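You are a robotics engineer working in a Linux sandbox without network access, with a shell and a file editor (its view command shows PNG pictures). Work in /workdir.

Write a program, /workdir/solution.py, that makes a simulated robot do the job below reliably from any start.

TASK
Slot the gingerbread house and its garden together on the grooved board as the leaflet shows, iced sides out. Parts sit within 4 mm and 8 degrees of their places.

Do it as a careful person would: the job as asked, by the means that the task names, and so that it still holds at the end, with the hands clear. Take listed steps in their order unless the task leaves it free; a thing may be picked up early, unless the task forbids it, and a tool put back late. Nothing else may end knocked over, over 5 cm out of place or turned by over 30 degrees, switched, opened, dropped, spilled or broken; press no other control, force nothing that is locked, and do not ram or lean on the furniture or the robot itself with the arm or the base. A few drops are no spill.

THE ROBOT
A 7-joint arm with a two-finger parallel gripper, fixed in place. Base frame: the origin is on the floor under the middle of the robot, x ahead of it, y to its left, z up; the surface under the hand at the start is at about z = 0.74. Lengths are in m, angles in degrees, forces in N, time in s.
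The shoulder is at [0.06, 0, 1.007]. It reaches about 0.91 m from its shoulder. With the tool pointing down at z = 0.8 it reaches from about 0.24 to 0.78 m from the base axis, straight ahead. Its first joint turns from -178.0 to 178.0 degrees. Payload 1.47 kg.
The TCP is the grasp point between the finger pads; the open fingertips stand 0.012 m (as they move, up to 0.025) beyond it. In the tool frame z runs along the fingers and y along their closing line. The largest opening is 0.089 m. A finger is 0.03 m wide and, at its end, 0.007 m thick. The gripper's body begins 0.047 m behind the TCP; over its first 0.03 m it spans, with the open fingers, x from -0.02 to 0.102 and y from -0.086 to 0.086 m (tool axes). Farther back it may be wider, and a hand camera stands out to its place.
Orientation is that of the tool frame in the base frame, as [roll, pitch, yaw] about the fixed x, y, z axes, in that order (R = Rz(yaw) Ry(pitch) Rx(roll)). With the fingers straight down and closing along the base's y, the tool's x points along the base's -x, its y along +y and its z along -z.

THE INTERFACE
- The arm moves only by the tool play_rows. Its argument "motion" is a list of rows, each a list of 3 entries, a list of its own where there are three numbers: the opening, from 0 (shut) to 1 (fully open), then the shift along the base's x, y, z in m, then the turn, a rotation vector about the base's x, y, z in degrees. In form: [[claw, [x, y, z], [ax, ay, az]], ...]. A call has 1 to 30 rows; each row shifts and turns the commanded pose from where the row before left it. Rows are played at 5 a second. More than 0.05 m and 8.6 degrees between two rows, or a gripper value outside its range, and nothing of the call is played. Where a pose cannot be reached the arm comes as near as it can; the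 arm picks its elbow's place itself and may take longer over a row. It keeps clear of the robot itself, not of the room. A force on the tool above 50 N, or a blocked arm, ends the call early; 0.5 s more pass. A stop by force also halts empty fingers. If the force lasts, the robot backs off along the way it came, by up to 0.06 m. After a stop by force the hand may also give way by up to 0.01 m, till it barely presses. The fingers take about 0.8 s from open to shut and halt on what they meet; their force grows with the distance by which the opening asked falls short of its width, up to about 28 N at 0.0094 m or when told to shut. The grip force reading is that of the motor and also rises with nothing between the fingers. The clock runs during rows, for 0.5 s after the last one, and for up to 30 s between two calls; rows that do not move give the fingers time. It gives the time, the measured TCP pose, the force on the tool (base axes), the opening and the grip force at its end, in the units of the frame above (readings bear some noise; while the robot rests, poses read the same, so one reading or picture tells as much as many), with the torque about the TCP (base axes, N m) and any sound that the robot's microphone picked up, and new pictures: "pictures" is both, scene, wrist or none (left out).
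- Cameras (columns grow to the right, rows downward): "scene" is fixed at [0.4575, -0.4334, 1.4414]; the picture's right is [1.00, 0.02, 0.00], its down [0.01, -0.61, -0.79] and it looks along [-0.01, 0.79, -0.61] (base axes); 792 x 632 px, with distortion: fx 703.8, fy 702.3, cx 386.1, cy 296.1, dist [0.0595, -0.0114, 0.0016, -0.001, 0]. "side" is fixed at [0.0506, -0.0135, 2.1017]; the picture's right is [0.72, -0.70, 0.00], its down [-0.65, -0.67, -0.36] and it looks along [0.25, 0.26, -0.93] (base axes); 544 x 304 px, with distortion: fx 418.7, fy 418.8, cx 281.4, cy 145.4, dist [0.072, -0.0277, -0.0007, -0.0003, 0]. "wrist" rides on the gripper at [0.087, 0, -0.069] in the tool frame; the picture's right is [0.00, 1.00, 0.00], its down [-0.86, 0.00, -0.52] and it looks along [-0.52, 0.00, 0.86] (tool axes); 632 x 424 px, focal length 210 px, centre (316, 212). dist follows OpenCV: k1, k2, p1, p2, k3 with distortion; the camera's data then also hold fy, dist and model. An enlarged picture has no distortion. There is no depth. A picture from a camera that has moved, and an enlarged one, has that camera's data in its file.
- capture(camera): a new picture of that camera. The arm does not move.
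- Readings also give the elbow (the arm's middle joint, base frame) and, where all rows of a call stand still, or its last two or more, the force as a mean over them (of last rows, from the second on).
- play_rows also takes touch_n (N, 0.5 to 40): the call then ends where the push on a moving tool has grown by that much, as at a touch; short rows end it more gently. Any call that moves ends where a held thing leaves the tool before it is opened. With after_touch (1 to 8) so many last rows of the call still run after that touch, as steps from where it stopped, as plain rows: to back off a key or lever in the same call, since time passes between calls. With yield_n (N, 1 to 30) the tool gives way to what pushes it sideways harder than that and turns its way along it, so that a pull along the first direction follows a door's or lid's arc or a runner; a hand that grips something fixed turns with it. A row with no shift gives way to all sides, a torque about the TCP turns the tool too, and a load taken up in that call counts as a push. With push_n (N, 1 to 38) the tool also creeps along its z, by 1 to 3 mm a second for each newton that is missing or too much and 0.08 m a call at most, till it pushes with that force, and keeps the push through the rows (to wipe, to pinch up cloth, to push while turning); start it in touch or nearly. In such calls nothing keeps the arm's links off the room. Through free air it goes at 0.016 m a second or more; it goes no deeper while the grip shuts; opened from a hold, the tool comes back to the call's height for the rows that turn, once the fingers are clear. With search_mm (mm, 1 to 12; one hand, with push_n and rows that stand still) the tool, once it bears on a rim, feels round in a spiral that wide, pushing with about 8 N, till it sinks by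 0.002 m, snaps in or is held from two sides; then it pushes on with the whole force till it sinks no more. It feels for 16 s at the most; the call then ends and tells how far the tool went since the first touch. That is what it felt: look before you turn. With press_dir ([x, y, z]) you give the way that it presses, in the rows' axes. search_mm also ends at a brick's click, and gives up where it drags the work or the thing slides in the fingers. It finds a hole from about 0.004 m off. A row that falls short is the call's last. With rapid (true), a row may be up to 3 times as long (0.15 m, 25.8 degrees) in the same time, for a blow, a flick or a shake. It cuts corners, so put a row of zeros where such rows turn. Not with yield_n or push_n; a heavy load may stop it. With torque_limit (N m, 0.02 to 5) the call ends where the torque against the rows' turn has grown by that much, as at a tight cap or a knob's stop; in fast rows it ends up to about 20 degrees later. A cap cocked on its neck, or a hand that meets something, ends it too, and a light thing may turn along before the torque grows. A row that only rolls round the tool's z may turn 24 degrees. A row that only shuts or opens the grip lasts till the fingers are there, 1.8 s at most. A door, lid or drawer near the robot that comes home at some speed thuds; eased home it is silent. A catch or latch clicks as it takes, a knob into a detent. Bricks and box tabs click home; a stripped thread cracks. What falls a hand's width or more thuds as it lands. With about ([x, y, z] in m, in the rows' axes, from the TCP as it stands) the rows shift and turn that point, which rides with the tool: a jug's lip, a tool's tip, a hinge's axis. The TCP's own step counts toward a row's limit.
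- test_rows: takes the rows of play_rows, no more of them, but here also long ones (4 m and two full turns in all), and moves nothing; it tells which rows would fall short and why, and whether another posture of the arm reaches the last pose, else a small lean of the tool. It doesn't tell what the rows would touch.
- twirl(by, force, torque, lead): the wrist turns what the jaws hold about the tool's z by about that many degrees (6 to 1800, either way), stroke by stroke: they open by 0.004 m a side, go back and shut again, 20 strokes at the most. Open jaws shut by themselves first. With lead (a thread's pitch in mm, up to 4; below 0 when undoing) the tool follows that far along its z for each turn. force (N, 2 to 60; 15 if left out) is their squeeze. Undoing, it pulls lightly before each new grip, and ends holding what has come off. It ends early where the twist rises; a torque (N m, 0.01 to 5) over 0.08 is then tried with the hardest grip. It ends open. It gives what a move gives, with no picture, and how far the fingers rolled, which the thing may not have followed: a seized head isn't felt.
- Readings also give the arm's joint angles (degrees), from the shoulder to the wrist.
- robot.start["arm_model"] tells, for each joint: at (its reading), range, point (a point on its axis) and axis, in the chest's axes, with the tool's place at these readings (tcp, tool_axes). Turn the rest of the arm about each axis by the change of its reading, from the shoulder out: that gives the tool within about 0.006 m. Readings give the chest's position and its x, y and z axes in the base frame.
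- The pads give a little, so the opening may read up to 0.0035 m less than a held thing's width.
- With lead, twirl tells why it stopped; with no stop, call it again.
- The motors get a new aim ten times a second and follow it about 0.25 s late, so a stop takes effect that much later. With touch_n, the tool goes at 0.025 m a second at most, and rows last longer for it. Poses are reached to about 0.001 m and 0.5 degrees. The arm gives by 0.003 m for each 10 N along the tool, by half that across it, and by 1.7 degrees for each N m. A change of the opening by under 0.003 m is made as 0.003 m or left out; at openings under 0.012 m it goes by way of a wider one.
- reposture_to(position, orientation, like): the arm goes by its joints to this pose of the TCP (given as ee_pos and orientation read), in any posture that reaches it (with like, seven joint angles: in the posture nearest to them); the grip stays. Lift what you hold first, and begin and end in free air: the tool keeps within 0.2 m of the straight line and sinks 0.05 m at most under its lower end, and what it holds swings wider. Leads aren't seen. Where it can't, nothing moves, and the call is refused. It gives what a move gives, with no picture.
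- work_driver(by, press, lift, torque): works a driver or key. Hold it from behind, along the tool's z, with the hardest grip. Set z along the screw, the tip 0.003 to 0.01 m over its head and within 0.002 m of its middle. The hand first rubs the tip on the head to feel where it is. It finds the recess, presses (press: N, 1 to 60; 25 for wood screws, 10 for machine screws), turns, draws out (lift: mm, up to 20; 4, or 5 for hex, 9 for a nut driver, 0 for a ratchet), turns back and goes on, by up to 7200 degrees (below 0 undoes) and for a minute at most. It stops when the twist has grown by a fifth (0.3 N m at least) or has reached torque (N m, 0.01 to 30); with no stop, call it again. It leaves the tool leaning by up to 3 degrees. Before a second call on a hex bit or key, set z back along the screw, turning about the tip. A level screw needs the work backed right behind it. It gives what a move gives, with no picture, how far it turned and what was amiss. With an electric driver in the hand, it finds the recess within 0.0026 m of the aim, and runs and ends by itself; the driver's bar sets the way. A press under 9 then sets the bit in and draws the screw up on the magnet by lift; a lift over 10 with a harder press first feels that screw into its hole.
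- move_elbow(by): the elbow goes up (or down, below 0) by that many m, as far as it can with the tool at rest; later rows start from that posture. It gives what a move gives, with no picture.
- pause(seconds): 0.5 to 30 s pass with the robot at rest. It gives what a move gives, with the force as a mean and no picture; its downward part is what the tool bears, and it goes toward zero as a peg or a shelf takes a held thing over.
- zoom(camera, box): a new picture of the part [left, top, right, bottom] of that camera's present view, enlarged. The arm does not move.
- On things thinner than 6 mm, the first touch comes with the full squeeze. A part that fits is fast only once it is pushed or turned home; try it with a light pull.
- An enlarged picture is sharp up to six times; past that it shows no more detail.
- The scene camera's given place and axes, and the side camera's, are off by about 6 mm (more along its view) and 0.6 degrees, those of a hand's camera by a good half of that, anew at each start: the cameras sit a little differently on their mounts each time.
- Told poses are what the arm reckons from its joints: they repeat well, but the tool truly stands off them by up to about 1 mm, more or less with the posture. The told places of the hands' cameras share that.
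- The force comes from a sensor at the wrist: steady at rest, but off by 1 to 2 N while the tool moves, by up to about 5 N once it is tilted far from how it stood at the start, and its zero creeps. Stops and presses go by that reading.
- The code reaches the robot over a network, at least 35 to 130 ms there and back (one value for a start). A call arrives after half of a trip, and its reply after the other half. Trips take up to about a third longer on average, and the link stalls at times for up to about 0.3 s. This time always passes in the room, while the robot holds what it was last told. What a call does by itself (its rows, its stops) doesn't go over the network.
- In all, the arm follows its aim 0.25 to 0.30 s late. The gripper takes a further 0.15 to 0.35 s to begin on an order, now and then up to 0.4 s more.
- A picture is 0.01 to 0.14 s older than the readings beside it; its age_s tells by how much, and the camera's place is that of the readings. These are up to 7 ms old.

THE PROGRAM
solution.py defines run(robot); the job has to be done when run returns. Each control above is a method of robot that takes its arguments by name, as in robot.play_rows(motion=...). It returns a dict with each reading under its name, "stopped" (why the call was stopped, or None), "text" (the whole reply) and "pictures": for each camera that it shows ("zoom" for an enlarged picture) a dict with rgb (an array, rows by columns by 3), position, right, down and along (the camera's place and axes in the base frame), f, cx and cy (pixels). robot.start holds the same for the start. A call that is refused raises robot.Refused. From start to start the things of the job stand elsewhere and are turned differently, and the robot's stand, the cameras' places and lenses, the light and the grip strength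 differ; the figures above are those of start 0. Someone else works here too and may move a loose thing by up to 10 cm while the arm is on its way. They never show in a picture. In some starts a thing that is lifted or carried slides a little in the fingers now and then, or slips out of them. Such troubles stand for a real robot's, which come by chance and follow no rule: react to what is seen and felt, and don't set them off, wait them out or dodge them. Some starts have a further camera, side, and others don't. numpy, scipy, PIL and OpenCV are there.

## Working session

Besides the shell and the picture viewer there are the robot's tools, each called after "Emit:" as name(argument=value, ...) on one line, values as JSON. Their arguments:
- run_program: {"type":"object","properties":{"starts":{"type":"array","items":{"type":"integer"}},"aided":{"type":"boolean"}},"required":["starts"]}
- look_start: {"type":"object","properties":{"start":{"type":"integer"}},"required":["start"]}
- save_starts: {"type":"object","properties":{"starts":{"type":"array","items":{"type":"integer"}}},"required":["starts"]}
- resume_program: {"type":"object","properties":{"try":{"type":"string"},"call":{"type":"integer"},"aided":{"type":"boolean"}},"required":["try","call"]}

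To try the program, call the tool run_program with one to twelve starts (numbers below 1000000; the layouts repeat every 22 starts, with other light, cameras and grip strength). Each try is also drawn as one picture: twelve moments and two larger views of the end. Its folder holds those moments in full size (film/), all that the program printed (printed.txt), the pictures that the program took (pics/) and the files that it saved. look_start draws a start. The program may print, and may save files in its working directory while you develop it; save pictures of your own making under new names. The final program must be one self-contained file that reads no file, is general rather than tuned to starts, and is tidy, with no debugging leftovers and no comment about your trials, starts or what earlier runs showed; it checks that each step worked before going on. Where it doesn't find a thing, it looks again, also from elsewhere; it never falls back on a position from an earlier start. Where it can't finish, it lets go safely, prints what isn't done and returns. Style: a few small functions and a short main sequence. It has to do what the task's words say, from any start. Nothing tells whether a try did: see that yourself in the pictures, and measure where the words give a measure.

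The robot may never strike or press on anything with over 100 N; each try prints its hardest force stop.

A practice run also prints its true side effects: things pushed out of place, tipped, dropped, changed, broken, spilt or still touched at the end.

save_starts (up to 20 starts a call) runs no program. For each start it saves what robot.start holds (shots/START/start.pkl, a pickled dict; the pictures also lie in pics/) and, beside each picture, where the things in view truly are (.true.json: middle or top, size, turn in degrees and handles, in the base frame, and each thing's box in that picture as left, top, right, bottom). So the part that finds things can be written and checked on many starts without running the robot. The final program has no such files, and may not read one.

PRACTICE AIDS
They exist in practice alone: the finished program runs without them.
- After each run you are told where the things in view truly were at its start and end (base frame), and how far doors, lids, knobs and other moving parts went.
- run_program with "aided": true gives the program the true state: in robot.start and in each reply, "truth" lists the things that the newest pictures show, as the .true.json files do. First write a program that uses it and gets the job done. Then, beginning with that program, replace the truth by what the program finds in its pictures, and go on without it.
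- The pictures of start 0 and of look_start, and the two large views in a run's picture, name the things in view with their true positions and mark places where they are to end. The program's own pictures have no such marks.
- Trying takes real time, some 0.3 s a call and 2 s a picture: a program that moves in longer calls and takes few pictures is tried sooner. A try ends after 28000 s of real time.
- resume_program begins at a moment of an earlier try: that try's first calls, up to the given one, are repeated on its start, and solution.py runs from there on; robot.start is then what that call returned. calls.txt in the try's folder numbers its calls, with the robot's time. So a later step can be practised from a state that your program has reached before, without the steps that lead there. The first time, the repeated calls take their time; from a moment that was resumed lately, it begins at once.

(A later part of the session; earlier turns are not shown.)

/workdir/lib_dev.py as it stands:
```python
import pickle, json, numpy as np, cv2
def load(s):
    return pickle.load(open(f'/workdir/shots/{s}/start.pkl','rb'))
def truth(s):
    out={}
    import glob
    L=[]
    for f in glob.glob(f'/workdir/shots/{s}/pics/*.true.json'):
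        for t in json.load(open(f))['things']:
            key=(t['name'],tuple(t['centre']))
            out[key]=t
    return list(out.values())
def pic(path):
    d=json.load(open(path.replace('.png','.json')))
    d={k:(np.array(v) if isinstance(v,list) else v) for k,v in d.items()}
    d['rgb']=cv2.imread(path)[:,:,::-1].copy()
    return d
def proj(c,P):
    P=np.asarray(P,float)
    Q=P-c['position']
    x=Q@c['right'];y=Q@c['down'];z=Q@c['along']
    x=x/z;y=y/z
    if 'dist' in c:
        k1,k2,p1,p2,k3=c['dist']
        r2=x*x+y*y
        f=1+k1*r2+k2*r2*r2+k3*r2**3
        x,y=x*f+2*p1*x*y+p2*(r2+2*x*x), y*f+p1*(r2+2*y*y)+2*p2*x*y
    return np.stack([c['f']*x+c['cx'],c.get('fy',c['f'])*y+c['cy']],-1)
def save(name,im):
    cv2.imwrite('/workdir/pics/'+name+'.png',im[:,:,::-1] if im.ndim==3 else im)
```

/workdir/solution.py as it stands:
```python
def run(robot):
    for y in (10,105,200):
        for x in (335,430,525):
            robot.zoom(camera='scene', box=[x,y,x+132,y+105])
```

View /workdir/pics/leaf.png

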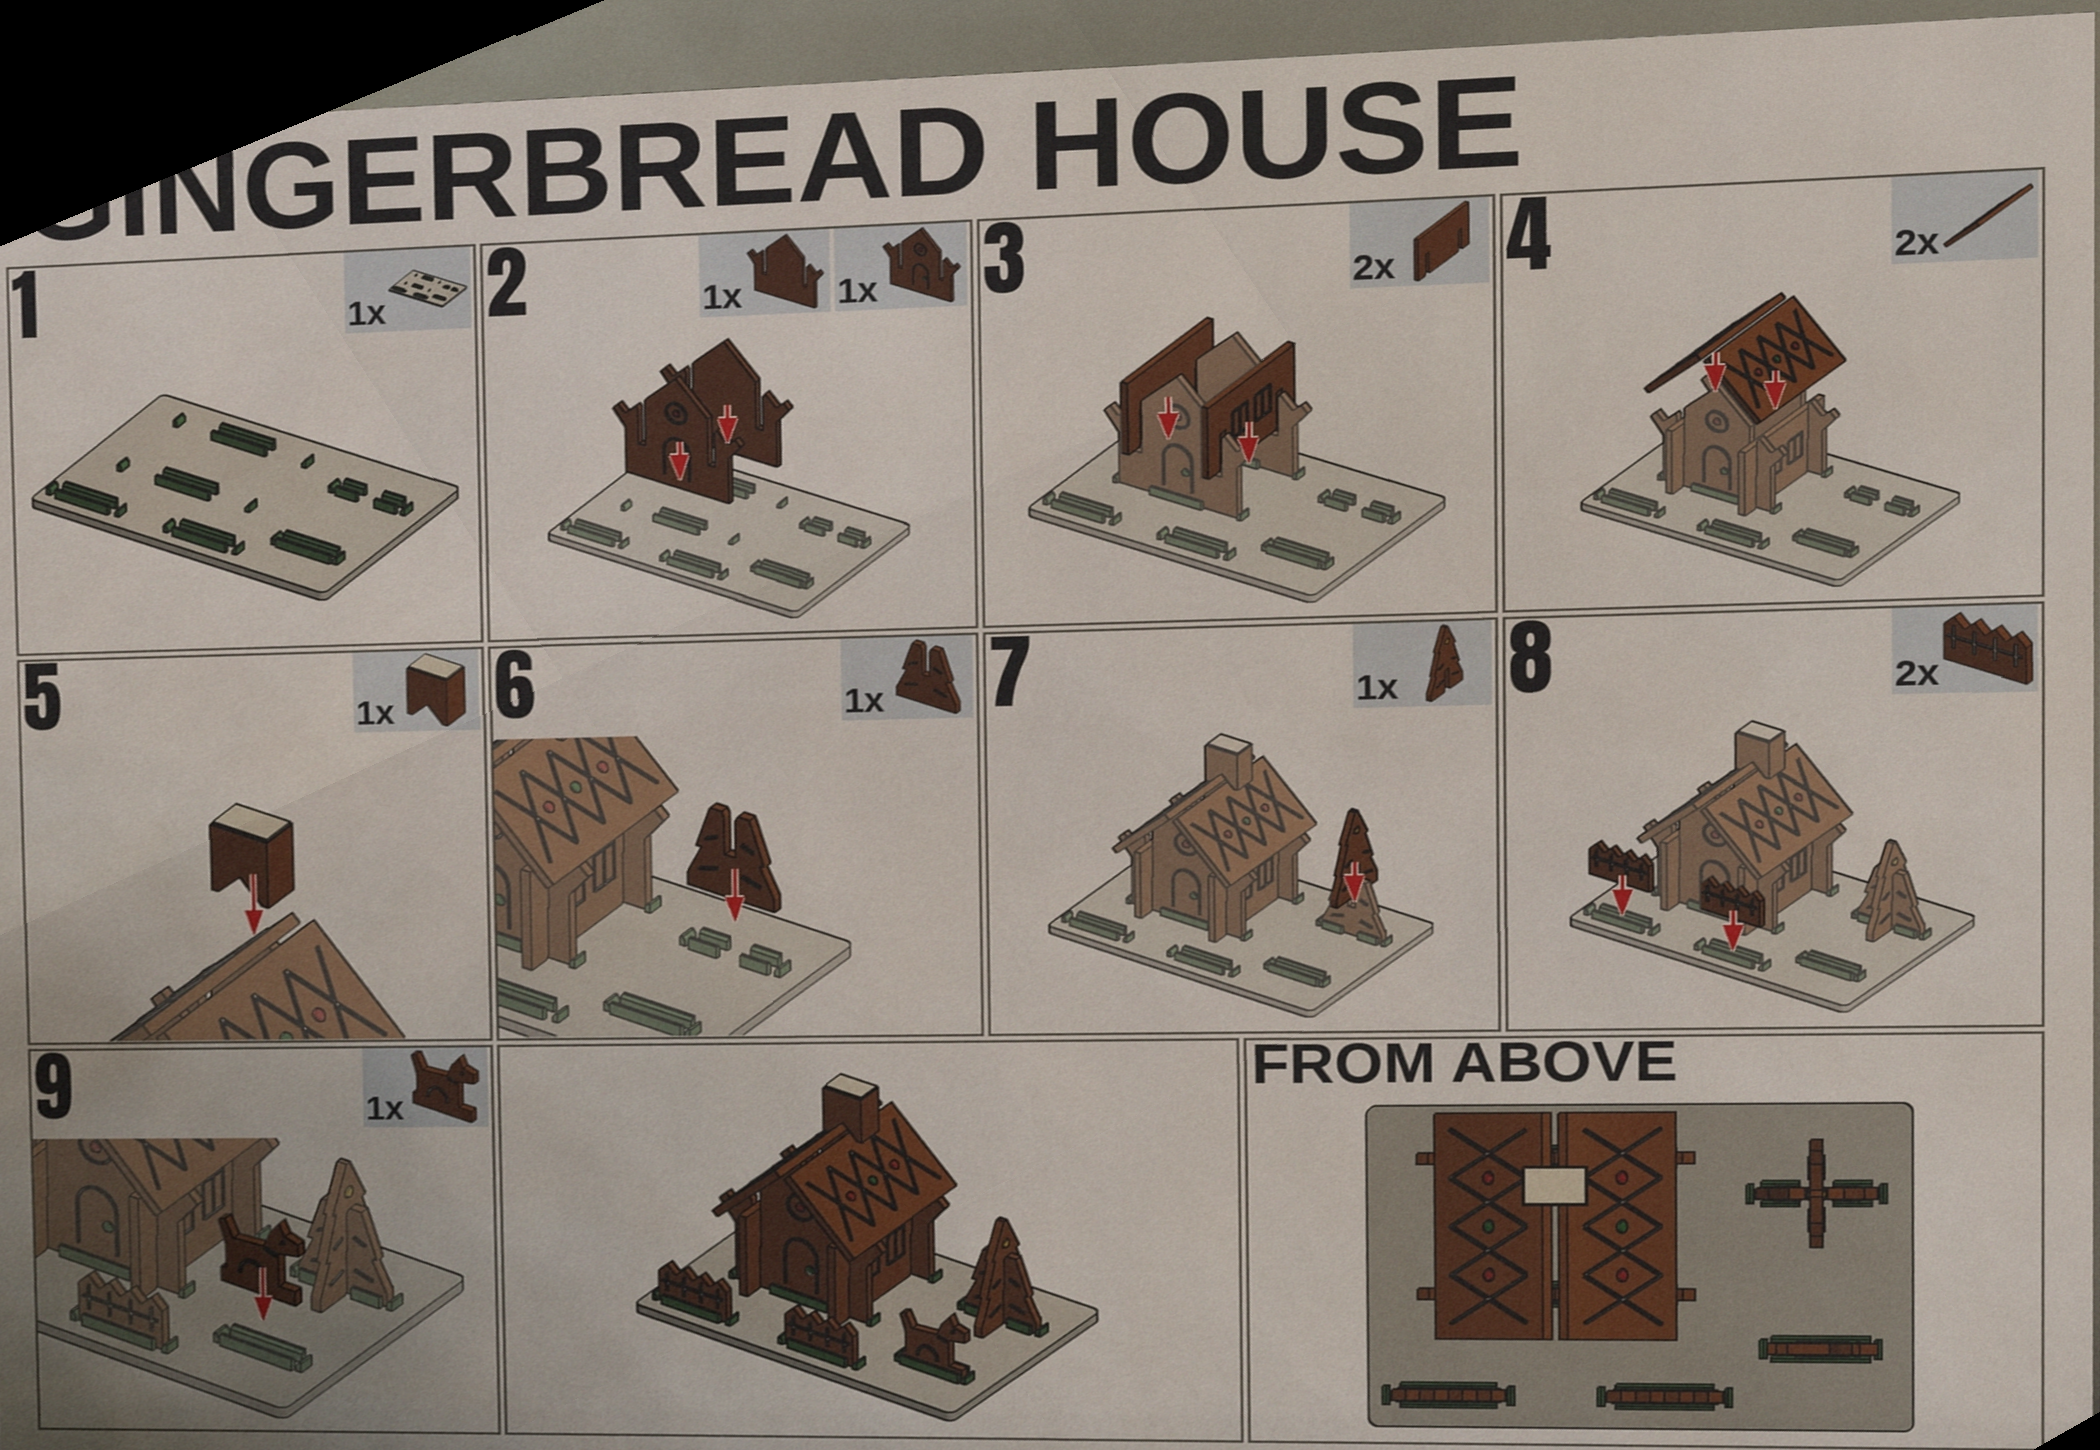

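```bash
cd /workdir; cat > arm0.py <<'EOF'
import numpy as np, pickle, math
from scipy.spatial.transform import Rotation as Rot
def down(psi):
    c,s=math.cos(math.radians(psi)),math.sin(math.radians(psi))
    return np.array([[c,s,0],[s,-c,0],[0,0,-1.]])
def rot(axis,deg):
    a=np.array(axis,float); return Rot.from_rotvec(a/np.linalg.norm(a)*math.radians(deg)).as_matrix()
CAM=np.array([0.0875,0,-0.0695])
class Arm:
    def __init__(s,robot):
        s.r=robot; s.last=robot.start; s.claw=1.0; s.log=[]
    @property
    def p(s): return np.array(s.last['ee_pos'])
    @property
    def R(s): return Rot.from_euler('xyz',s.last['orientation'],degrees=True).as_matrix()
    def play(s,rows,**k):
        s.last=s.r.play_rows(motion=[[float(c),[float(x) for x in d],[float(x) for x in w]] for c,d,w in rows],**k); return s.last
    def move(s,p,R=None,step=0.04,**k):
        R=s.R if R is None else R
        d=np.array(p)-s.p; w=Rot.from_matrix(R@s.R.T).as_rotvec(degrees=True)
        q7=s.last['joint angles'][6]
        az=lambda p: math.degrees(math.atan2(p[1],p[0]-0.06))
        if abs(q7+az(p)-az(s.p)-w[2])>178 and np.linalg.norm(w)>20:
            w=w*(1-360/np.linalg.norm(w))
        n=max(1,math.ceil(max(np.linalg.norm(d)/step,np.linalg.norm(w)/8)))
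        m=n
        while m>0:
            s.play([(s.claw,d/n,w/n)]*min(m,30),**k); m-=30
            if s.last['stopped']: break
        e=np.linalg.norm(s.p-p)
        if e>0.002 or s.last['stopped']: print('move off',np.round(e,4),s.last['stopped'],s.last['joint angles'])
        return s.last
    def grip(s,w):
        s.claw=w/0.089; return s.play([(s.claw,[0,0,0],[0,0,0])]*2)
    def keep(s,tag,c):
        c=dict(c); c['tag']=tag; c['p']=s.p; c['R']=s.R; c['q']=s.last['joint angles']; c['width']=s.last['width']; s.log.append(c); return c
    def shot(s,tag,cam='wrist'):
        return s.keep(tag,s.r.capture(camera=cam)['pictures'][cam])
    def zoom(s,tag,P,z):
        q=s.R.T@(np.array(P)-s.p)-CAM
        a=np.array([-0.5175,0,0.8557]); d=np.array([-0.8557,0,-0.5175])
        u=316+209.9*q[1]/(q@a); v=212+209.9*(q@d)/(q@a)
        w,h=632/z,424/z
        l=min(max(u-w/2,0),632-w); t=min(max(v-h/2,0),424-h)
        return s.keep(tag,s.r.zoom(camera='wrist',box=[round(l),round(t),round(l+w),round(t+h)])['pictures']['zoom'])
    def dump(s,name='log.pkl'):
        pickle.dump(s.log,open(name,'wb'))
def thing(tr,name,k=0):
    return [t for t in tr if t['name']==name][k]
EOF
cat > main.py <<'EOF'
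def run(robot):
    a=Arm(robot)
    B=np.array([0.48,-0.044,0.75])
    a.shot('start')
    for psi,off,h in ((150,0.0,0.93),(100,0.05,0.93),(30,0.02,0.96),(-60,0.05,0.93),(-130,0.05,0.93)):
        R=down(psi)
        p=B-R[:,0]*(0.0875-off); p[2]=1.0
        a.move(p,R); p[2]=h; a.move(p,R)
        print(a.last['text'])
        a.zoom('board',B,1.7)
    # tilted views
    for psi,t in ((-130,-20),(-130,20)):
        R=down(psi)@rot([0,1,0],t)
        al=R@np.array([-0.3,0,0.95])
        p=B-al*0.28-R@CAM
        a.move(p,R); a.zoom('board',B,1.7)
    # close views of rails
    ex=np.array([0.5,-0.866,0]); ey=np.array([0.866,0.5,0])
    R=down(-60)
    for (x,y) in ((-0.105,-0.08),(0.015,-0.08),(0.097,-0.05),(0.097,0.045),(-0.046,0.066),(-0.046,-0.018)):
        P=B+ex*x+ey*y
        p=P-R[:,0]*0.0875; p[2]=0.90
        a.move(p,R); p[2]=0.88; a.move(p,R)
        a.zoom('rail',P,3.5 if y not in(0.066,-0.018) else 3)
    P=B+ex*0.097+ey*0.045
    p=P+R[:,0]*0.02; p[2]=0.80
    a.move([p[0],p[1],0.9],R); a.move(p,R); a.zoom('railend',P,5)
    R=down(-150)
    a.move([p[0],p[1],0.9],R)
    P=B+ex*0.015+ey*-0.08
    p=P+R[:,0]*0.02; p[2]=0.80
    a.move([p[0],p[1],0.9],R); a.move(p,R); a.zoom('railside',P,4)
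    a.move([p[0],p[1],1.0],R)
    a.dump()
EOF
cat arm0.py main.py > solution.py
```

```text
(no output)
```

Emit:
run_program(starts=[3])

```text
start 3: the program ran to its end; ended at 48 s after 46 calls; force stops 0; side effects: none; picture: runs/004_start3/film.png
truly, at the start (base frame, m): grooved board middle [0.48, -0.044, 0.749], turned -60.0 degrees; gingerbread fence middle [0.338, 0.25, 0.767], turned -91.0 degrees; gingerbread dog middle [0.394, 0.248, 0.778], turned -91.0 degrees; gingerbread wall middle [0.45, 0.248, 0.787], turned -91.0 degrees; gingerbread roof middle [0.507, 0.247, 0.79], turned -91.0 degrees; gingerbread door gable middle [0.563, 0.246, 0.815], turned -91.0 degrees; gingerbread fence middle [0.349, -0.402, 0.767], turned -71.0 degrees; gingerbread short tree middle [0.399, -0.384, 0.781], turned -71.0 degrees; gingerbread tall tree middle [0.45, -0.367, 0.797], turned -71.0 degrees; gingerbread wall middle [0.5, -0.35, 0.787], turned -71.0 degrees; gingerbread roof middle [0.55, -0.333, 0.79], turned -71.0 degrees; gingerbread window gable middle [0.6, -0.315, 0.815], turned -71.0 degrees; gingerbread chimney middle [0.358, 0.394, 0.762], turned -114.0 degrees; cooling rack middle [0.45, 0.248, 0.75], turned -91.0 degrees; leaflet middle [0.81, 0.032, 0.873], turned -81.0 degrees
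truly, at the end (base frame, m): grooved board middle [0.48, -0.044, 0.749], turned -60.0 degrees; gingerbread fence middle [0.338, 0.25, 0.767], turned -91.0 degrees; gingerbread dog middle [0.394, 0.248, 0.778], turned -91.0 degrees; gingerbread wall middle [0.45, 0.248, 0.787], turned -91.0 degrees; gingerbread roof middle [0.507, 0.247, 0.79], turned -91.0 degrees; gingerbread door gable middle [0.563, 0.246, 0.815], turned -91.0 degrees; gingerbread fence middle [0.349, -0.402, 0.767], turned -71.0 degrees; gingerbread short tree middle [0.399, -0.384, 0.781], turned -71.0 degrees; gingerbread tall tree middle [0.45, -0.367, 0.797], turned -71.0 degrees; gingerbread wall middle [0.5, -0.35, 0.787], turned -71.0 degrees; gingerbread roof middle [0.55, -0.333, 0.79], turned -71.0 degrees; gingerbread window gable middle [0.6, -0.315, 0.815], turned -71.0 degrees; gingerbread chimney middle [0.358, 0.394, 0.762], turned -114.0 degrees; cooling rack middle [0.475, -0.359, 0.75], turned -71.0 degrees; cooling rack middle [0.45, 0.248, 0.75], turned -91.0 degrees
time_s: 3.1
ee_pos: [0.5549, -0.0878, 0.9291]
orientation: [-180.0, 0.0, 150.0]
wrist_force: [-0.1, -0.6, 0.0]
moment: [0.09, -0.01, 0.01]
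width: 0.0888
grasp_force: 0.2
joint angles: [99.6, -37.0, -96.1, 110.9, -39.6, 69.8, -132.1]
elbow: [0.1421, -0.1689, 1.238]
joints allow a turn about the tool's z of: [330.0, -50.0]
chest position: [0.0, -0.0, 1.0069]
chest axes: [[1.0, 0.0, 0.0], [0.0, 1.0, 0.0], [0.0, 0.0, 1.0]]
time_s: 6.4
ee_pos: [0.4867, -0.082, 0.9305]
orientation: [-179.8, -0.2, 100.2]
wrist_force: [-0.5, 0.0, -0.2]
moment: [0.0, -0.06, 0.0]
width: 0.0888
grasp_force: 0.1
joint angles: [72.5, -22.8, -77.5, 126.6, -25.4, 61.4, -91.3]
elbow: [0.078, -0.1141, 1.281]
joints allow a turn about the tool's z of: [280.0, -110.0]
chest position: [0.0, -0.0, 1.0069]
chest axes: [[1.0, 0.0, 0.0], [0.0, 1.0, 0.0], [0.0, 0.0, 1.0]]
time_s: 9.9
ee_pos: [0.4227, -0.0776, 0.96]
orientation: [-179.9, 0.2, 29.9]
wrist_force: [-0.2, -0.4, 0.0]
moment: [0.06, -0.03, 0.01]
width: 0.0888
grasp_force: 0.1
joint angles: [41.4, -28.1, -47.5, 135.8, -22.4, 66.1, -22.8]
elbow: [0.006, -0.1, 1.2821]
joints allow a turn about the tool's z of: [210.0, -190.0]
chest position: [0.0, -0.0, 1.0069]
chest axes: [[1.0, 0.0, 0.0], [0.0, 1.0, 0.0], [0.0, 0.0, 1.0]]
time_s: 14.2
ee_pos: [0.4613, -0.0119, 0.9298]
orientation: [179.8, 0.1, -60.1]
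wrist_force: [0.1, -0.4, 0.1]
moment: [0.05, 0.01, 0.0]
width: 0.0888
grasp_force: 0.0
joint angles: [29.0, -11.9, -29.4, 134.3, -7.0, 56.4, 64.0]
elbow: [0.0589, -0.0303, 1.3031]
joints allow a turn about the tool's z of: [110.0, -280.0]
chest position: [0.0, -0.0, 1.0069]
chest axes: [[1.0, 0.0, 0.0], [0.0, 1.0, 0.0], [0.0, 0.0, 1.0]]
time_s: 17.8
ee_pos: [0.5042, -0.0155, 0.931]
orientation: [-179.9, -0.3, -129.8]
wrist_force: [0.3, -0.6, 0.4]
moment: [0.09, 0.02, 0.01]
width: 0.0888
grasp_force: 0.0
joint angles: [21.0, -2.5, -22.6, 125.8, -1.6, 56.7, 129.1]
elbow: [0.1001, -0.006, 1.3018]
joints allow a turn about the tool's z of: [40.0, -300.0]
chest position: [0.0, -0.0, 1.0069]
chest axes: [[1.0, 0.0, 0.0], [0.0, 1.0, 0.0], [0.0, 0.0, 1.0]]
```

```bash
cd /workdir; ls runs/004_start3 runs/004_start3/pics | tr '\n' ' '; cat >> lib_dev.py <<'EOF'
def mosaic(ims,cols,name,scale=1):
    ims=[cv2.resize(i,None,fx=scale,fy=scale,interpolation=cv2.INTER_AREA) if scale!=1 else i for i in ims]
    h=max(i.shape[0] for i in ims); w=max(i.shape[1] for i in ims)
    ims=[cv2.copyMakeBorder(i,0,h-i.shape[0],0,w-i.shape[1],0) for i in ims]
    while len(ims)%cols: ims.append(ims[0]*0)
    save(name,np.vstack([np.hstack(ims[i:i+cols]) for i in range(0,len(ims),cols)]))
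EOF
python3 - <<'EOF'
from lib_dev import *
L=pickle.load(open('runs/004_start3/log.pkl','rb'))
for c in L:
    print(c['tag'],c['f'],c['cx'],c['cy'],np.round(c['R'].T@(c['position']-c['p']),4),np.round(c['R'].T@c['along'],4),np.round(c['R'].T@c['right'],4),c['age_s'])
mosaic([L[i]['rgb'] for i in (0,1,6,8,11,12,14,15,4)],3,'a')
EOF
```

```text
runs/004_start3: calls.txt film film.png log.pkl pics printed.txt solution.py  runs/004_start3/pics: 000_scene.json 000_scene.png 000_side.json 000_side.png 000_wrist.json 000_wrist.png 001_wrist.json 001_wrist.png 004_zoom.json 004_zoom.png 008_zoom.json 008_zoom.png 011_zoom.json 011_zoom.png 015_zoom.json 015_zoom.png 018_zoom.json 018_zoom.png 021_zoom.json 021_zoom.png 023_zoom.json 023_zoom.png 027_zoom.json 027_zoom.png 030_zoom.json 030_zoom.png 033_zoom.json 033_zoom.png 037_zoom.json 037_zoom.png 040_zoom.json 040_zoom.png 044_zoom.json 044_zoom.png 047_zoom.json 047_zoom.png 052_zoom.json 052_zoom.png start 209.9 316.0 212.0 [ 0.0856 -0.0014 -0.0699] [-5.165e-01  2.000e-04  8.562e-01] [-1.e-04  1.e+00 -3.e-04] 0.038
board 357.5 315.1 361.0 [ 0.0849 -0.0003 -0.0695] [-0.5179  0.0011  0.8554] [ 8.0000e-04  1.0001e+00 -7.0000e-04] 0.031
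board 356.7 314.3 342.0 [ 0.0856  0.0011 -0.0697] [-0.5173  0.002   0.8558] [ 0.0014  1.     -0.0014] 0.031
board 356.7 316.0 360.2 [ 0.0871  0.0013 -0.0697] [-5.177e-01  5.000e-04  8.556e-01] [ 6.e-04  1.e+00 -2.e-04] 0.053
board 356.7 317.7 340.3 [ 0.0884 -0.0006 -0.07  ] [-0.5164 -0.0011  0.8564] [7.0e-04 1.0e+00 1.8e-03] 0.036
board 356.0 315.2 339.2 [ 0.0867 -0.0014 -0.0689] [-5.161e-01  7.000e-04  8.565e-01] [ 8.e-04  1.e+00 -1.e-04] 0.025
board 356.0 316.0 298.5 [ 0.0863 -0.0015 -0.0694] [-5.171e-01  4.000e-04  8.559e-01] [-8.e-04  1.e+00 -1.e-03] 0.057
board 356.7 316.0 299.5 [ 0.0862 -0.0018 -0.0698] [-5.169e-01  5.000e-04  8.561e-01] [1.3e-03 1.0e+00 2.0e-04] 0.054
rail 729.6 317.7 656.9 [ 0.0886 -0.0005 -0.0697] [-0.5159  0.      0.8567] [1.0000e-03 1.0001e+00 6.0000e-04] 0.052
rail 735.6 316.0 655.3 [ 0.0883 -0.0013 -0.069 ] [-5.164e-01  6.000e-04  8.563e-01] [ 3.e-04  1.e+00 -6.e-04] 0.048
rail 733.0 317.7 657.2 [ 0.0882 -0.     -0.0692] [-5.165e-01 -5.000e-04  8.563e-01] [-3.0000e-04  1.0001e+00  3.0000e-04] 0.027
rail 735.6 323.0 651.8 [ 0.0882 -0.0006 -0.0698] [-5.172e-01 -3.000e-04  8.559e-01] [6.000e-04 9.999e-01 6.000e-04] 0.05
rail 626.8 316.0 582.3 [ 0.0881 -0.0008 -0.0695] [-0.5167 -0.      0.8562] [6.e-04 1.e+00 2.e-04] 0.031
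rail 626.8 320.5 591.2 [ 0.0881 -0.0007 -0.0699] [-0.517   0.0012  0.856 ] [ 4.0000e-04  1.0001e+00 -1.3000e-03] 0.054
railend 1047.2 321.0 10.0 [ 0.0881 -0.0003 -0.0697] [-5.186e-01  8.000e-04  8.549e-01] [ 0.     1.    -0.001] 0.036
railside 839.7 316.0 56.0 [ 0.0864 -0.0017 -0.0697] [-0.5181 -0.0021  0.8552] [-1.0e-04  1.0e+00  2.4e-03] 0.043
```

View /workdir/pics/a.png

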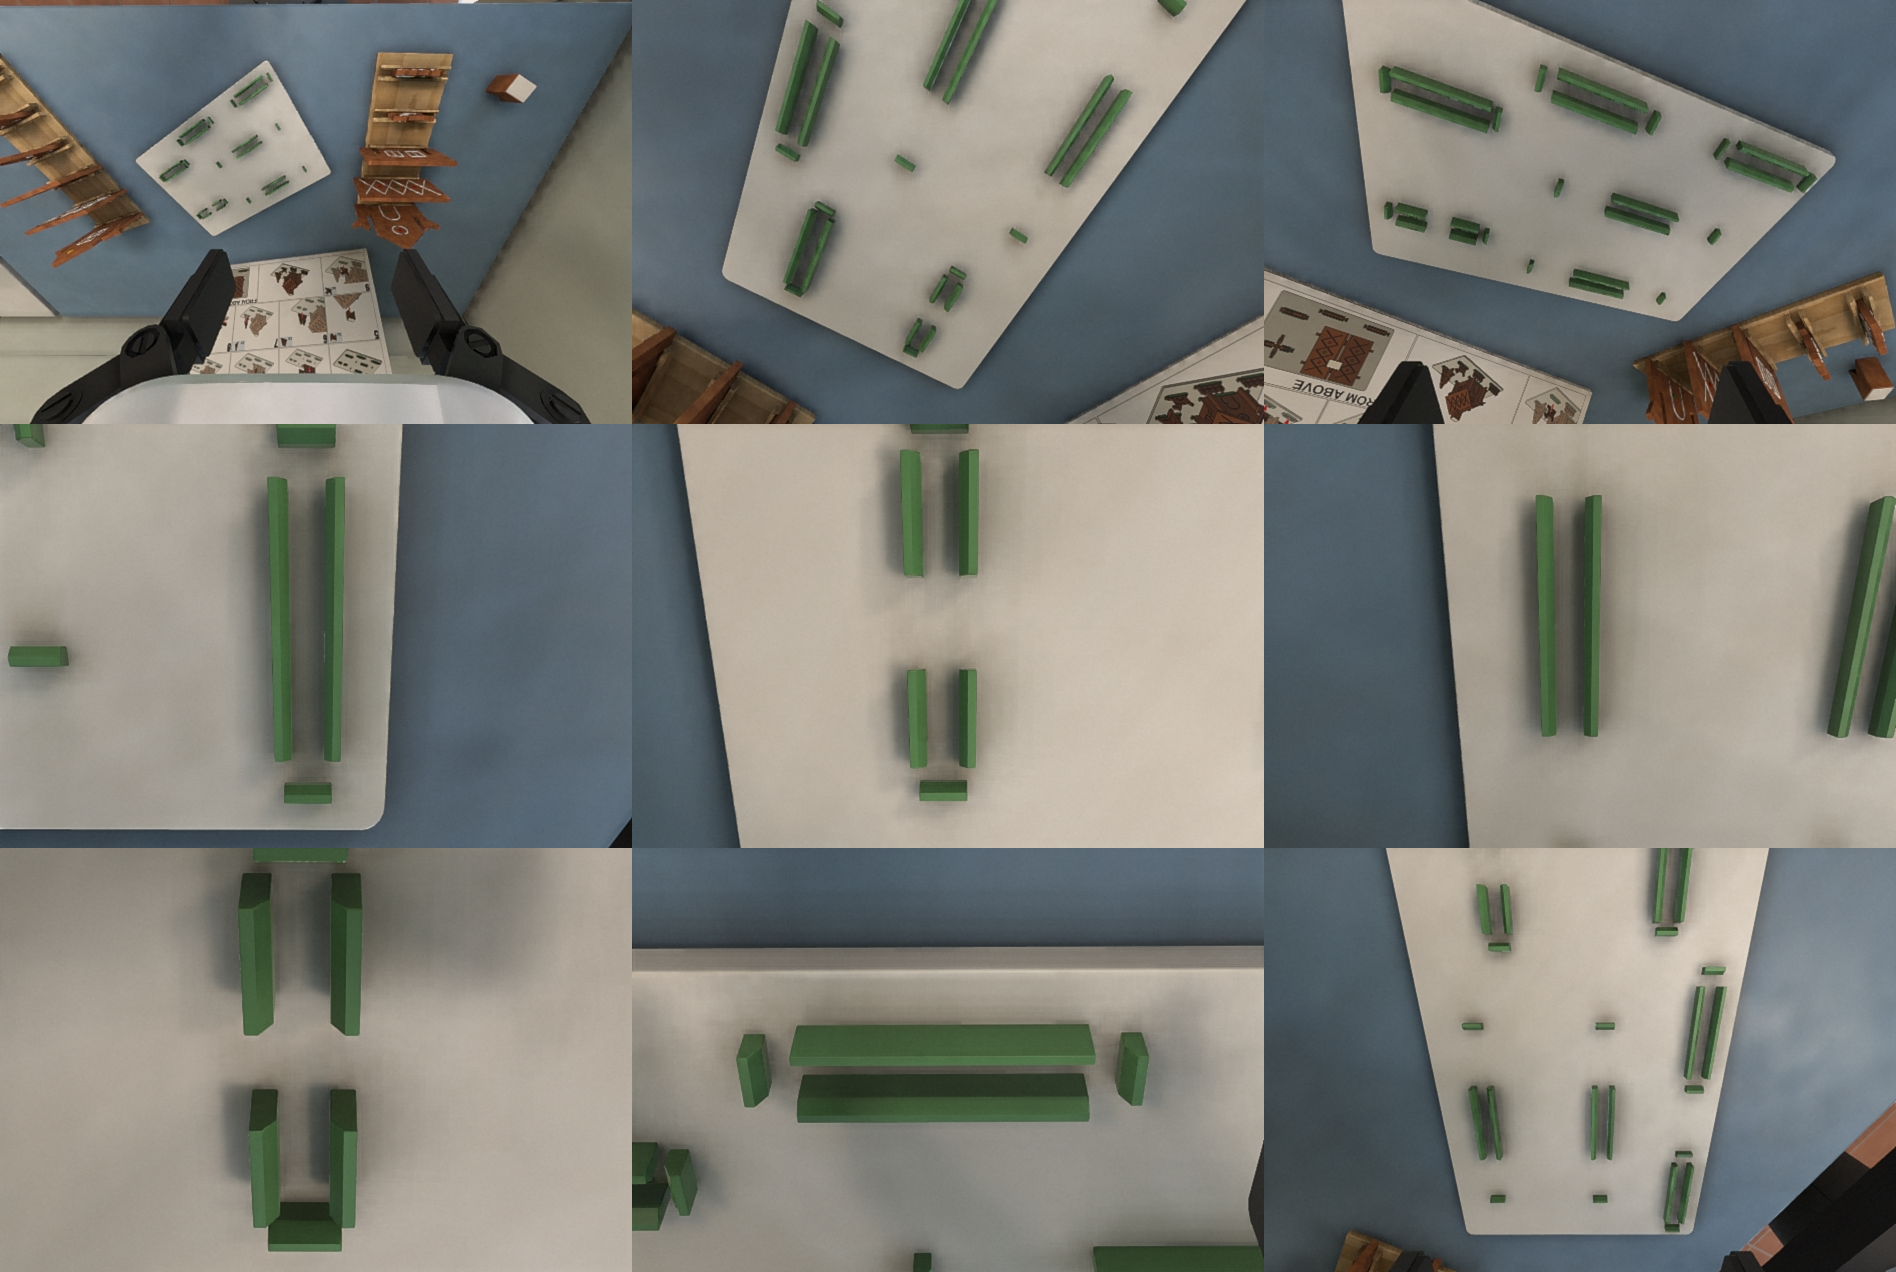

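```bash
cd /workdir; cat > main.py <<'EOF'
def run(robot):
    a=Arm(robot)
    def go(p,R,h=1.0):
        a.move([a.p[0],a.p[1],max(h,a.p[2])]); a.move([p[0],p[1],max(h,p[2])],R); a.move(p,R)
    # gripper shape from the scene camera
    sc=robot.start['pictures']['scene']
    def szoom(tag,P,z):
        q=np.array(P)-sc['position']; u=sc['cx']+sc['f']*(q@sc['right'])/(q@sc['along']); v=sc['cy']+sc['f']*(q@sc['down'])/(q@sc['along'])
        w,h=792/z,632/z
        l=min(max(u-w/2,0),792-w); t=min(max(v-h/2,0),632-h)
        a.keep(tag,robot.zoom(camera='scene',box=[round(l),round(t),round(l+w),round(t+h)])['pictures']['zoom'])
    P=np.array([0.42,-0.13,0.86])
    v=P+[0,0,0.06]-sc['position']; v/=np.linalg.norm(v)
    z=np.array([0,0,-1.]); z=z-(z@v)*v; z/=np.linalg.norm(z)
    # tool z square to the view
    for k in range(2):
        x=-v if k==0 else np.cross(z,v)
        R=np.stack([x,np.cross(z,x),z],1)
        if k==1 and x[0]<0: R=R@rot([0,0,1],180)
        go(P,R,0.95)
        for w in ((0.089,0.03,0.007) if k==0 else (0.007,)):
            a.grip(w); szoom('hand',P-z*0.08,2.6)
            if k==0: a.shot('fingers')
    a.grip(0.089)
    for C,yaw,names,pitch in (((0.45,0.248),-91,5,0.0565),((0.475,-0.359),-71,6,0.053)):
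        C=np.array([*C,0.78]); n=np.array([-math.sin(math.radians(yaw)),math.cos(math.radians(yaw)),0]); e=np.array([n[1],-n[0],0])
        for i in range(names):
            P=C+n*pitch*(i-(names-1)/2)
            # from the iced side
            psi=yaw-90+(25 if yaw==-91 else -12)
            R=down(psi)
            top=(0.786,0.81,0.826,0.833,0.883)[i] if names==5 else (0.786,0.814,0.846,0.826,0.833,0.883)[i]
            P[2]=(0.748+top)/2
            p=P+R[:,0]*0.02; p[2]=max(top+0.05,0.90)
            go(p,R,0.95)
            a.zoom('part%d_%d'%(names,i),P,(4,3.5,2.2,2.2,2)[i] if names==5 else (4,3.5,3,2.2,2.2,2)[i])
        for i in (0.5,names-2):
            P=C+n*pitch*(i-(names-1)/2)
            R=down(yaw); p=P-R[:,0]*0.04; p[2]=0.93
            go(p,R,0.95); a.zoom('rackside',P,2)
        R=down(yaw+90); P=C+n*pitch*((names-1)/2); p=P.copy(); p[2]=0.93; P[2]=0.81
        go(p,R,0.95); a.zoom('gableback',P,1.8)
        if names==5:
            P=np.array([0.358,0.394,0.762])
            for psi in (-24,-114):
                R=down(psi); p=P+R[:,0]*0.01; p[2]=0.86 if psi==-24 else 0.93
                go(p,R,0.95); a.zoom('chimney',P,4.5)
    a.dump()
EOF
cat arm0.py main.py > solution.py
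```

```text
(no output)
```

Emit:
run_program(starts=[3])

```text
start 3: the program ran to its end; ended at 114 s after 96 calls; force stops 0; side effects: none; picture: runs/005_start3/film.png
truly, at the start (base frame, m): grooved board middle [0.48, -0.044, 0.749], turned -60.0 degrees; gingerbread fence middle [0.338, 0.25, 0.767], turned -91.0 degrees; gingerbread dog middle [0.394, 0.248, 0.778], turned -91.0 degrees; gingerbread wall middle [0.45, 0.248, 0.787], turned -91.0 degrees; gingerbread roof middle [0.507, 0.247, 0.79], turned -91.0 degrees; gingerbread door gable middle [0.563, 0.246, 0.815], turned -91.0 degrees; gingerbread fence middle [0.349, -0.402, 0.767], turned -71.0 degrees; gingerbread short tree middle [0.399, -0.384, 0.781], turned -71.0 degrees; gingerbread tall tree middle [0.45, -0.367, 0.797], turned -71.0 degrees; gingerbread wall middle [0.5, -0.35, 0.787], turned -71.0 degrees; gingerbread roof middle [0.55, -0.333, 0.79], turned -71.0 degrees; gingerbread window gable middle [0.6, -0.315, 0.815], turned -71.0 degrees; gingerbread chimney middle [0.358, 0.394, 0.762], turned -114.0 degrees; cooling rack middle [0.45, 0.248, 0.75], turned -91.0 degrees; leaflet middle [0.81, 0.032, 0.873], turned -81.0 degrees
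truly, at the end (base frame, m): grooved board middle [0.48, -0.044, 0.749], turned -60.0 degrees; gingerbread fence middle [0.338, 0.25, 0.767], turned -91.0 degrees; gingerbread dog middle [0.394, 0.248, 0.778], turned -91.0 degrees; gingerbread wall middle [0.45, 0.248, 0.787], turned -91.0 degrees; gingerbread roof middle [0.507, 0.247, 0.79], turned -91.0 degrees; gingerbread door gable middle [0.563, 0.246, 0.815], turned -91.0 degrees; gingerbread fence middle [0.349, -0.402, 0.767], turned -71.0 degrees; gingerbread short tree middle [0.399, -0.384, 0.781], turned -71.0 degrees; gingerbread tall tree middle [0.45, -0.367, 0.797], turned -71.0 degrees; gingerbread wall middle [0.5, -0.35, 0.787], turned -71.0 degrees; gingerbread roof middle [0.55, -0.333, 0.79], turned -71.0 degrees; gingerbread window gable middle [0.6, -0.315, 0.815], turned -71.0 degrees; gingerbread chimney middle [0.358, 0.394, 0.762], turned -114.0 degrees; cooling rack middle [0.475, -0.359, 0.75], turned -71.0 degrees; leaflet middle [0.81, 0.032, 0.873], turned -81.0 degrees
move off 0.0027 None [13.2, -2.9, -7.6, 131.4, -45.7, 79.5, 132.7]
```

```bash
cd /workdir; python3 - <<'EOF'
from lib_dev import *
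L=pickle.load(open('runs/005_start3/log.pkl','rb'))
print([(i,c['tag'],c['width']) for i,c in enumerate(L)])
mosaic([L[i]['rgb'] for i in (0,2,4,6)],2,'a',0.85)
mosaic([L[i]['rgb'] for i in (7,8,9,10,11,12,13,14,15)],3,'b')
EOF
```

```text
[(0, 'hand', 0.0888), (1, 'fingers', 0.0888), (2, 'hand', 0.0296), (3, 'fingers', 0.0296), (4, 'hand', 0.0077), (5, 'fingers', 0.0077), (6, 'hand', 0.0077), (7, 'part5_0', 0.0888), (8, 'part5_1', 0.0888), (9, 'part5_2', 0.0888), (10, 'part5_3', 0.0888), (11, 'part5_4', 0.0888), (12, 'rackside', 0.0888), (13, 'rackside', 0.0888), (14, 'gableback', 0.0888), (15, 'chimney', 0.0888), (16, 'chimney', 0.0888), (17, 'part6_0', 0.0888), (18, 'part6_1', 0.0888), (19, 'part6_2', 0.0888), (20, 'part6_3', 0.0888), (21, 'part6_4', 0.0888), (22, 'part6_5', 0.0888), (23, 'rackside', 0.0888), (24, 'rackside', 0.0888), (25, 'gableback', 0.0888)]
```

View /workdir/pics/a.png

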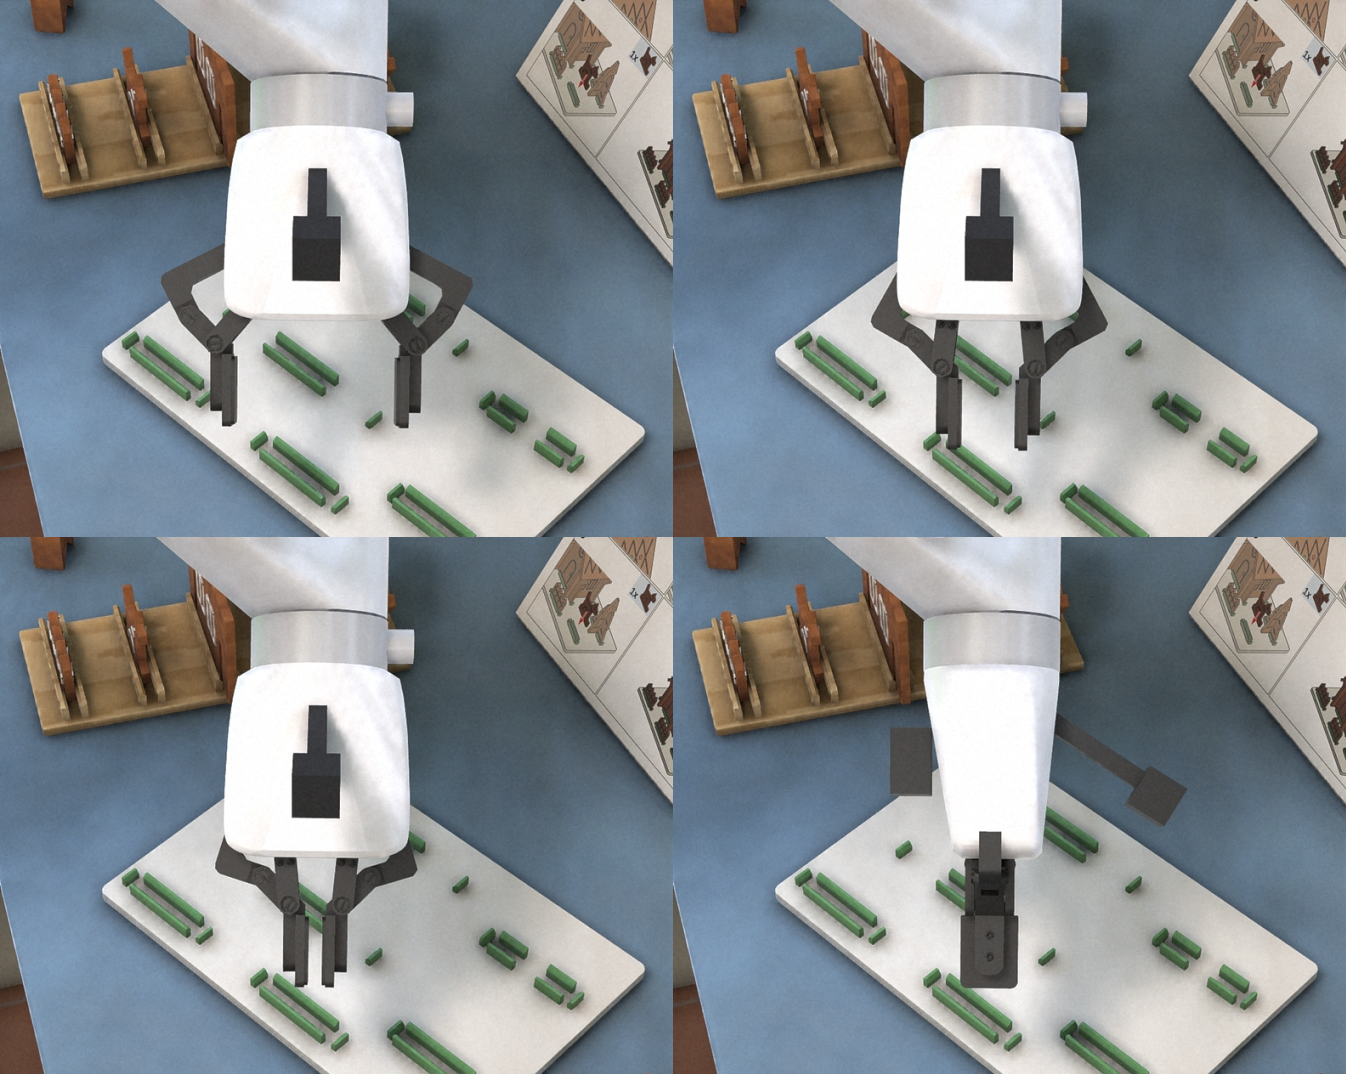

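View /workdir/pics/b.png

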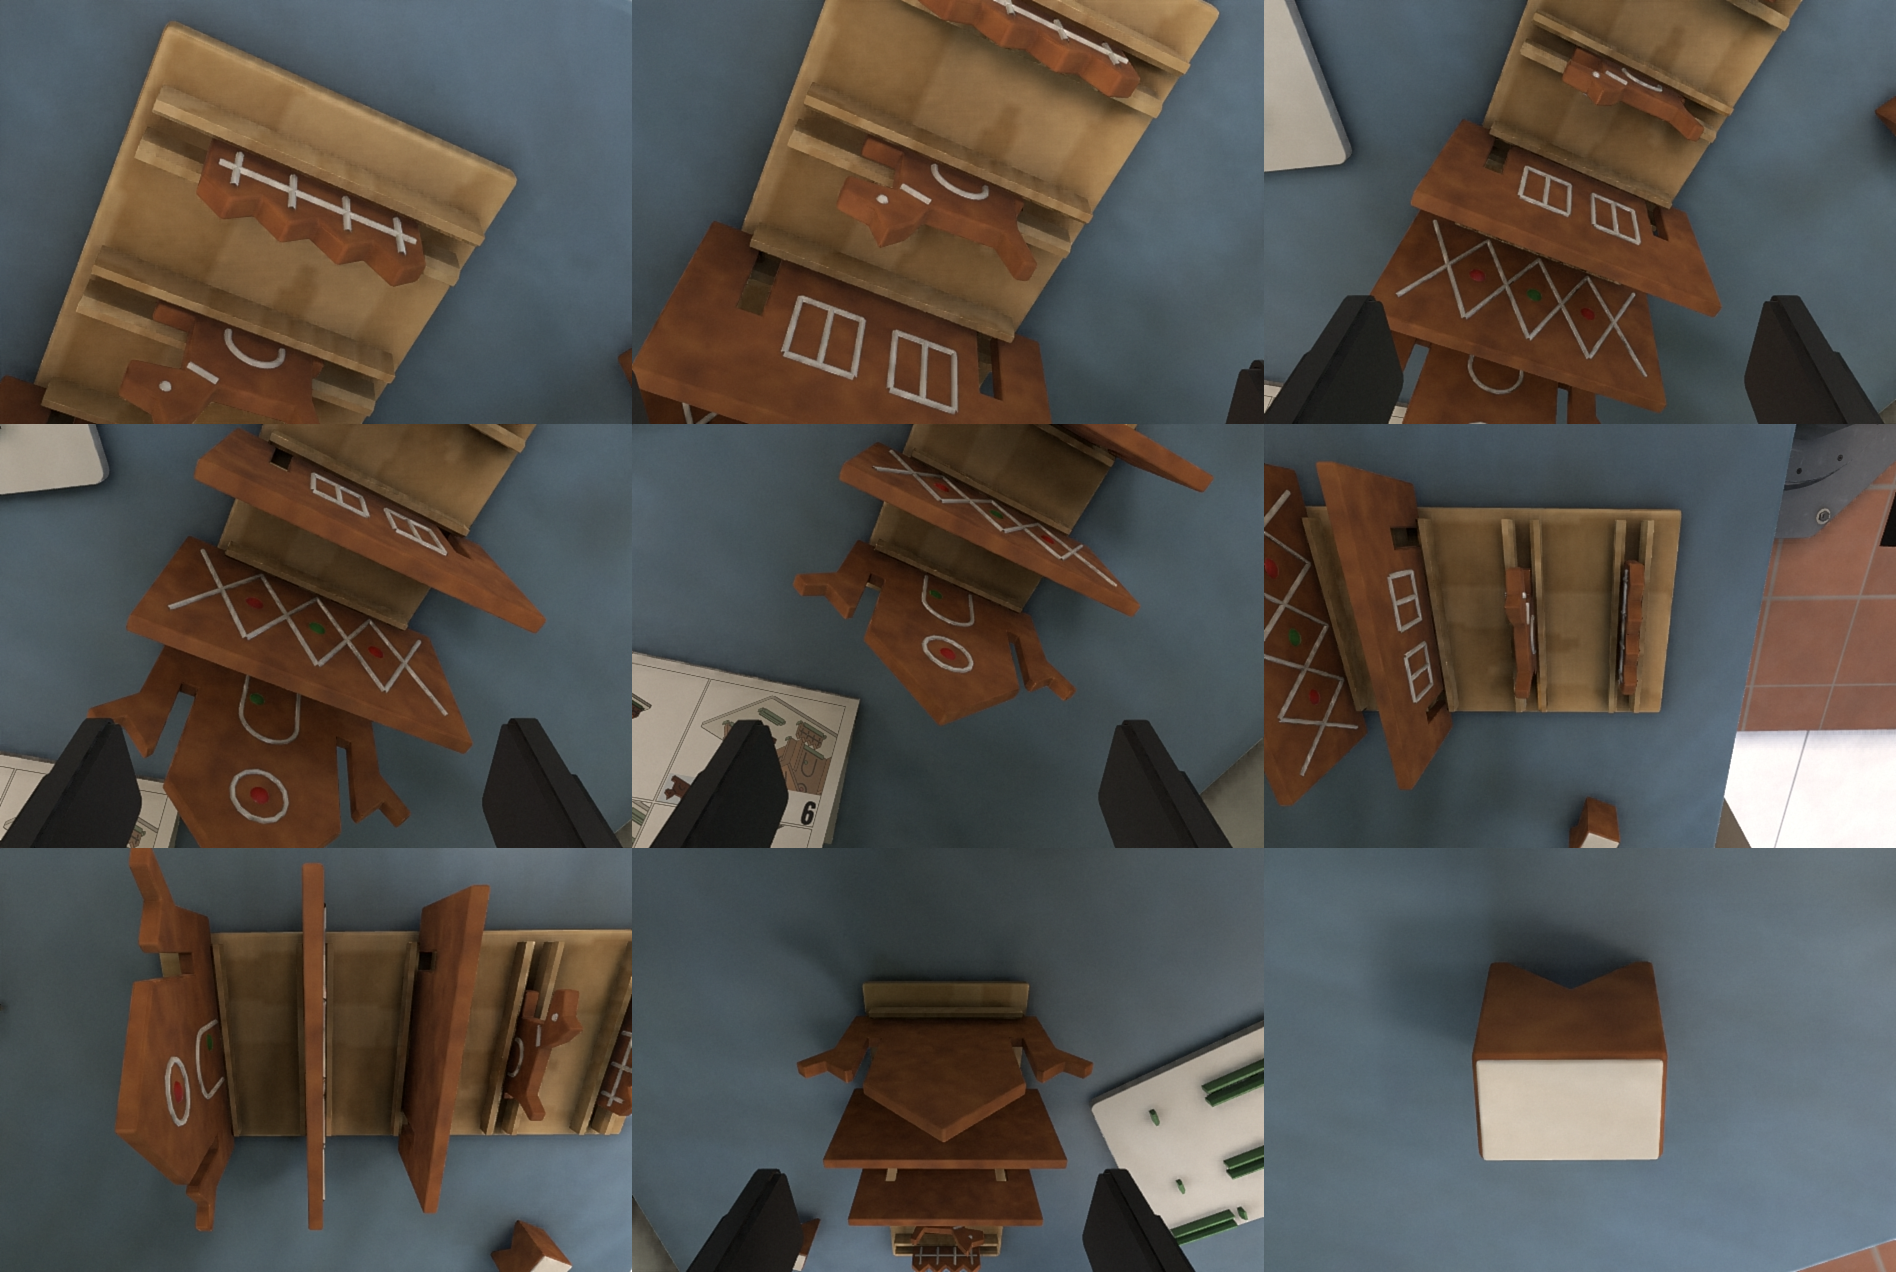

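```bash
cd /workdir; cat >> lib_dev.py <<'EOF'
def rectify(c,O,ex,ey,xr,yr,ppm,grid=10,flipy=True):
    """xr,yr in mm; ppm px per mm"""
    xs=np.arange(xr[0],xr[1],1/ppm); ys=np.arange(yr[1],yr[0],-1/ppm)
    X,Y=np.meshgrid(xs,ys)
    P=np.array(O)+X[...,None]*1e-3*np.array(ex)+Y[...,None]*1e-3*np.array(ey)
    q=proj(c,P).astype(np.float32)
    im=cv2.remap(c['rgb'],q[...,0],q[...,1],cv2.INTER_CUBIC)
    if grid:
        ov=im.copy()
        for x in range(int(np.ceil(xr[0]/grid))*grid,int(xr[1]),grid):
            u=int(round((x-xr[0])*ppm)); cv2.line(ov,(u,0),(u,im.shape[0]),(255,255,0),1)
        for y in range(int(np.ceil(yr[0]/grid))*grid,int(yr[1]),grid):
            v=int(round((yr[1]-y)*ppm)); cv2.line(ov,(0,v),(im.shape[1],v),(255,255,0),1)
        im=cv2.addWeighted(im,0.75,ov,0.25,0)
        for x in range(int(np.ceil(xr[0]/grid))*grid,int(xr[1]),grid):
            u=int(round((x-xr[0])*ppm)); cv2.putText(im,str(x),(u+1,10),0,0.33,(255,255,0))
        for y in range(int(np.ceil(yr[0]/grid))*grid,int(yr[1]),grid):
            v=int(round((yr[1]-y)*ppm)); cv2.putText(im,str(y),(0,v-1),0,0.33,(255,255,0))
    return im
EOF
python3 - <<'EOF'
from lib_dev import *
L=pickle.load(open('runs/004_start3/log.pkl','rb'))
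ex=np.array([0.5,-0.866,0]); ey=np.array([0.866,0.5,0])
im=rectify(L[7],[0.48,-0.044,0.754],ex,ey,(-160,160),(-110,110),4)
save('a',im)
L=pickle.load(open('runs/005_start3/log.pkl','rb'))
ims=[]
for i in (4,6):
    c=L[i]; R=c['R']
    ims.append(rectify(c,c['p'],R[:,1] if i==4 else R[:,0],-R[:,2],(-90,110),(-40,200),3.5))
mosaic(ims,2,'b')
EOF
```

```text
(no output)
```

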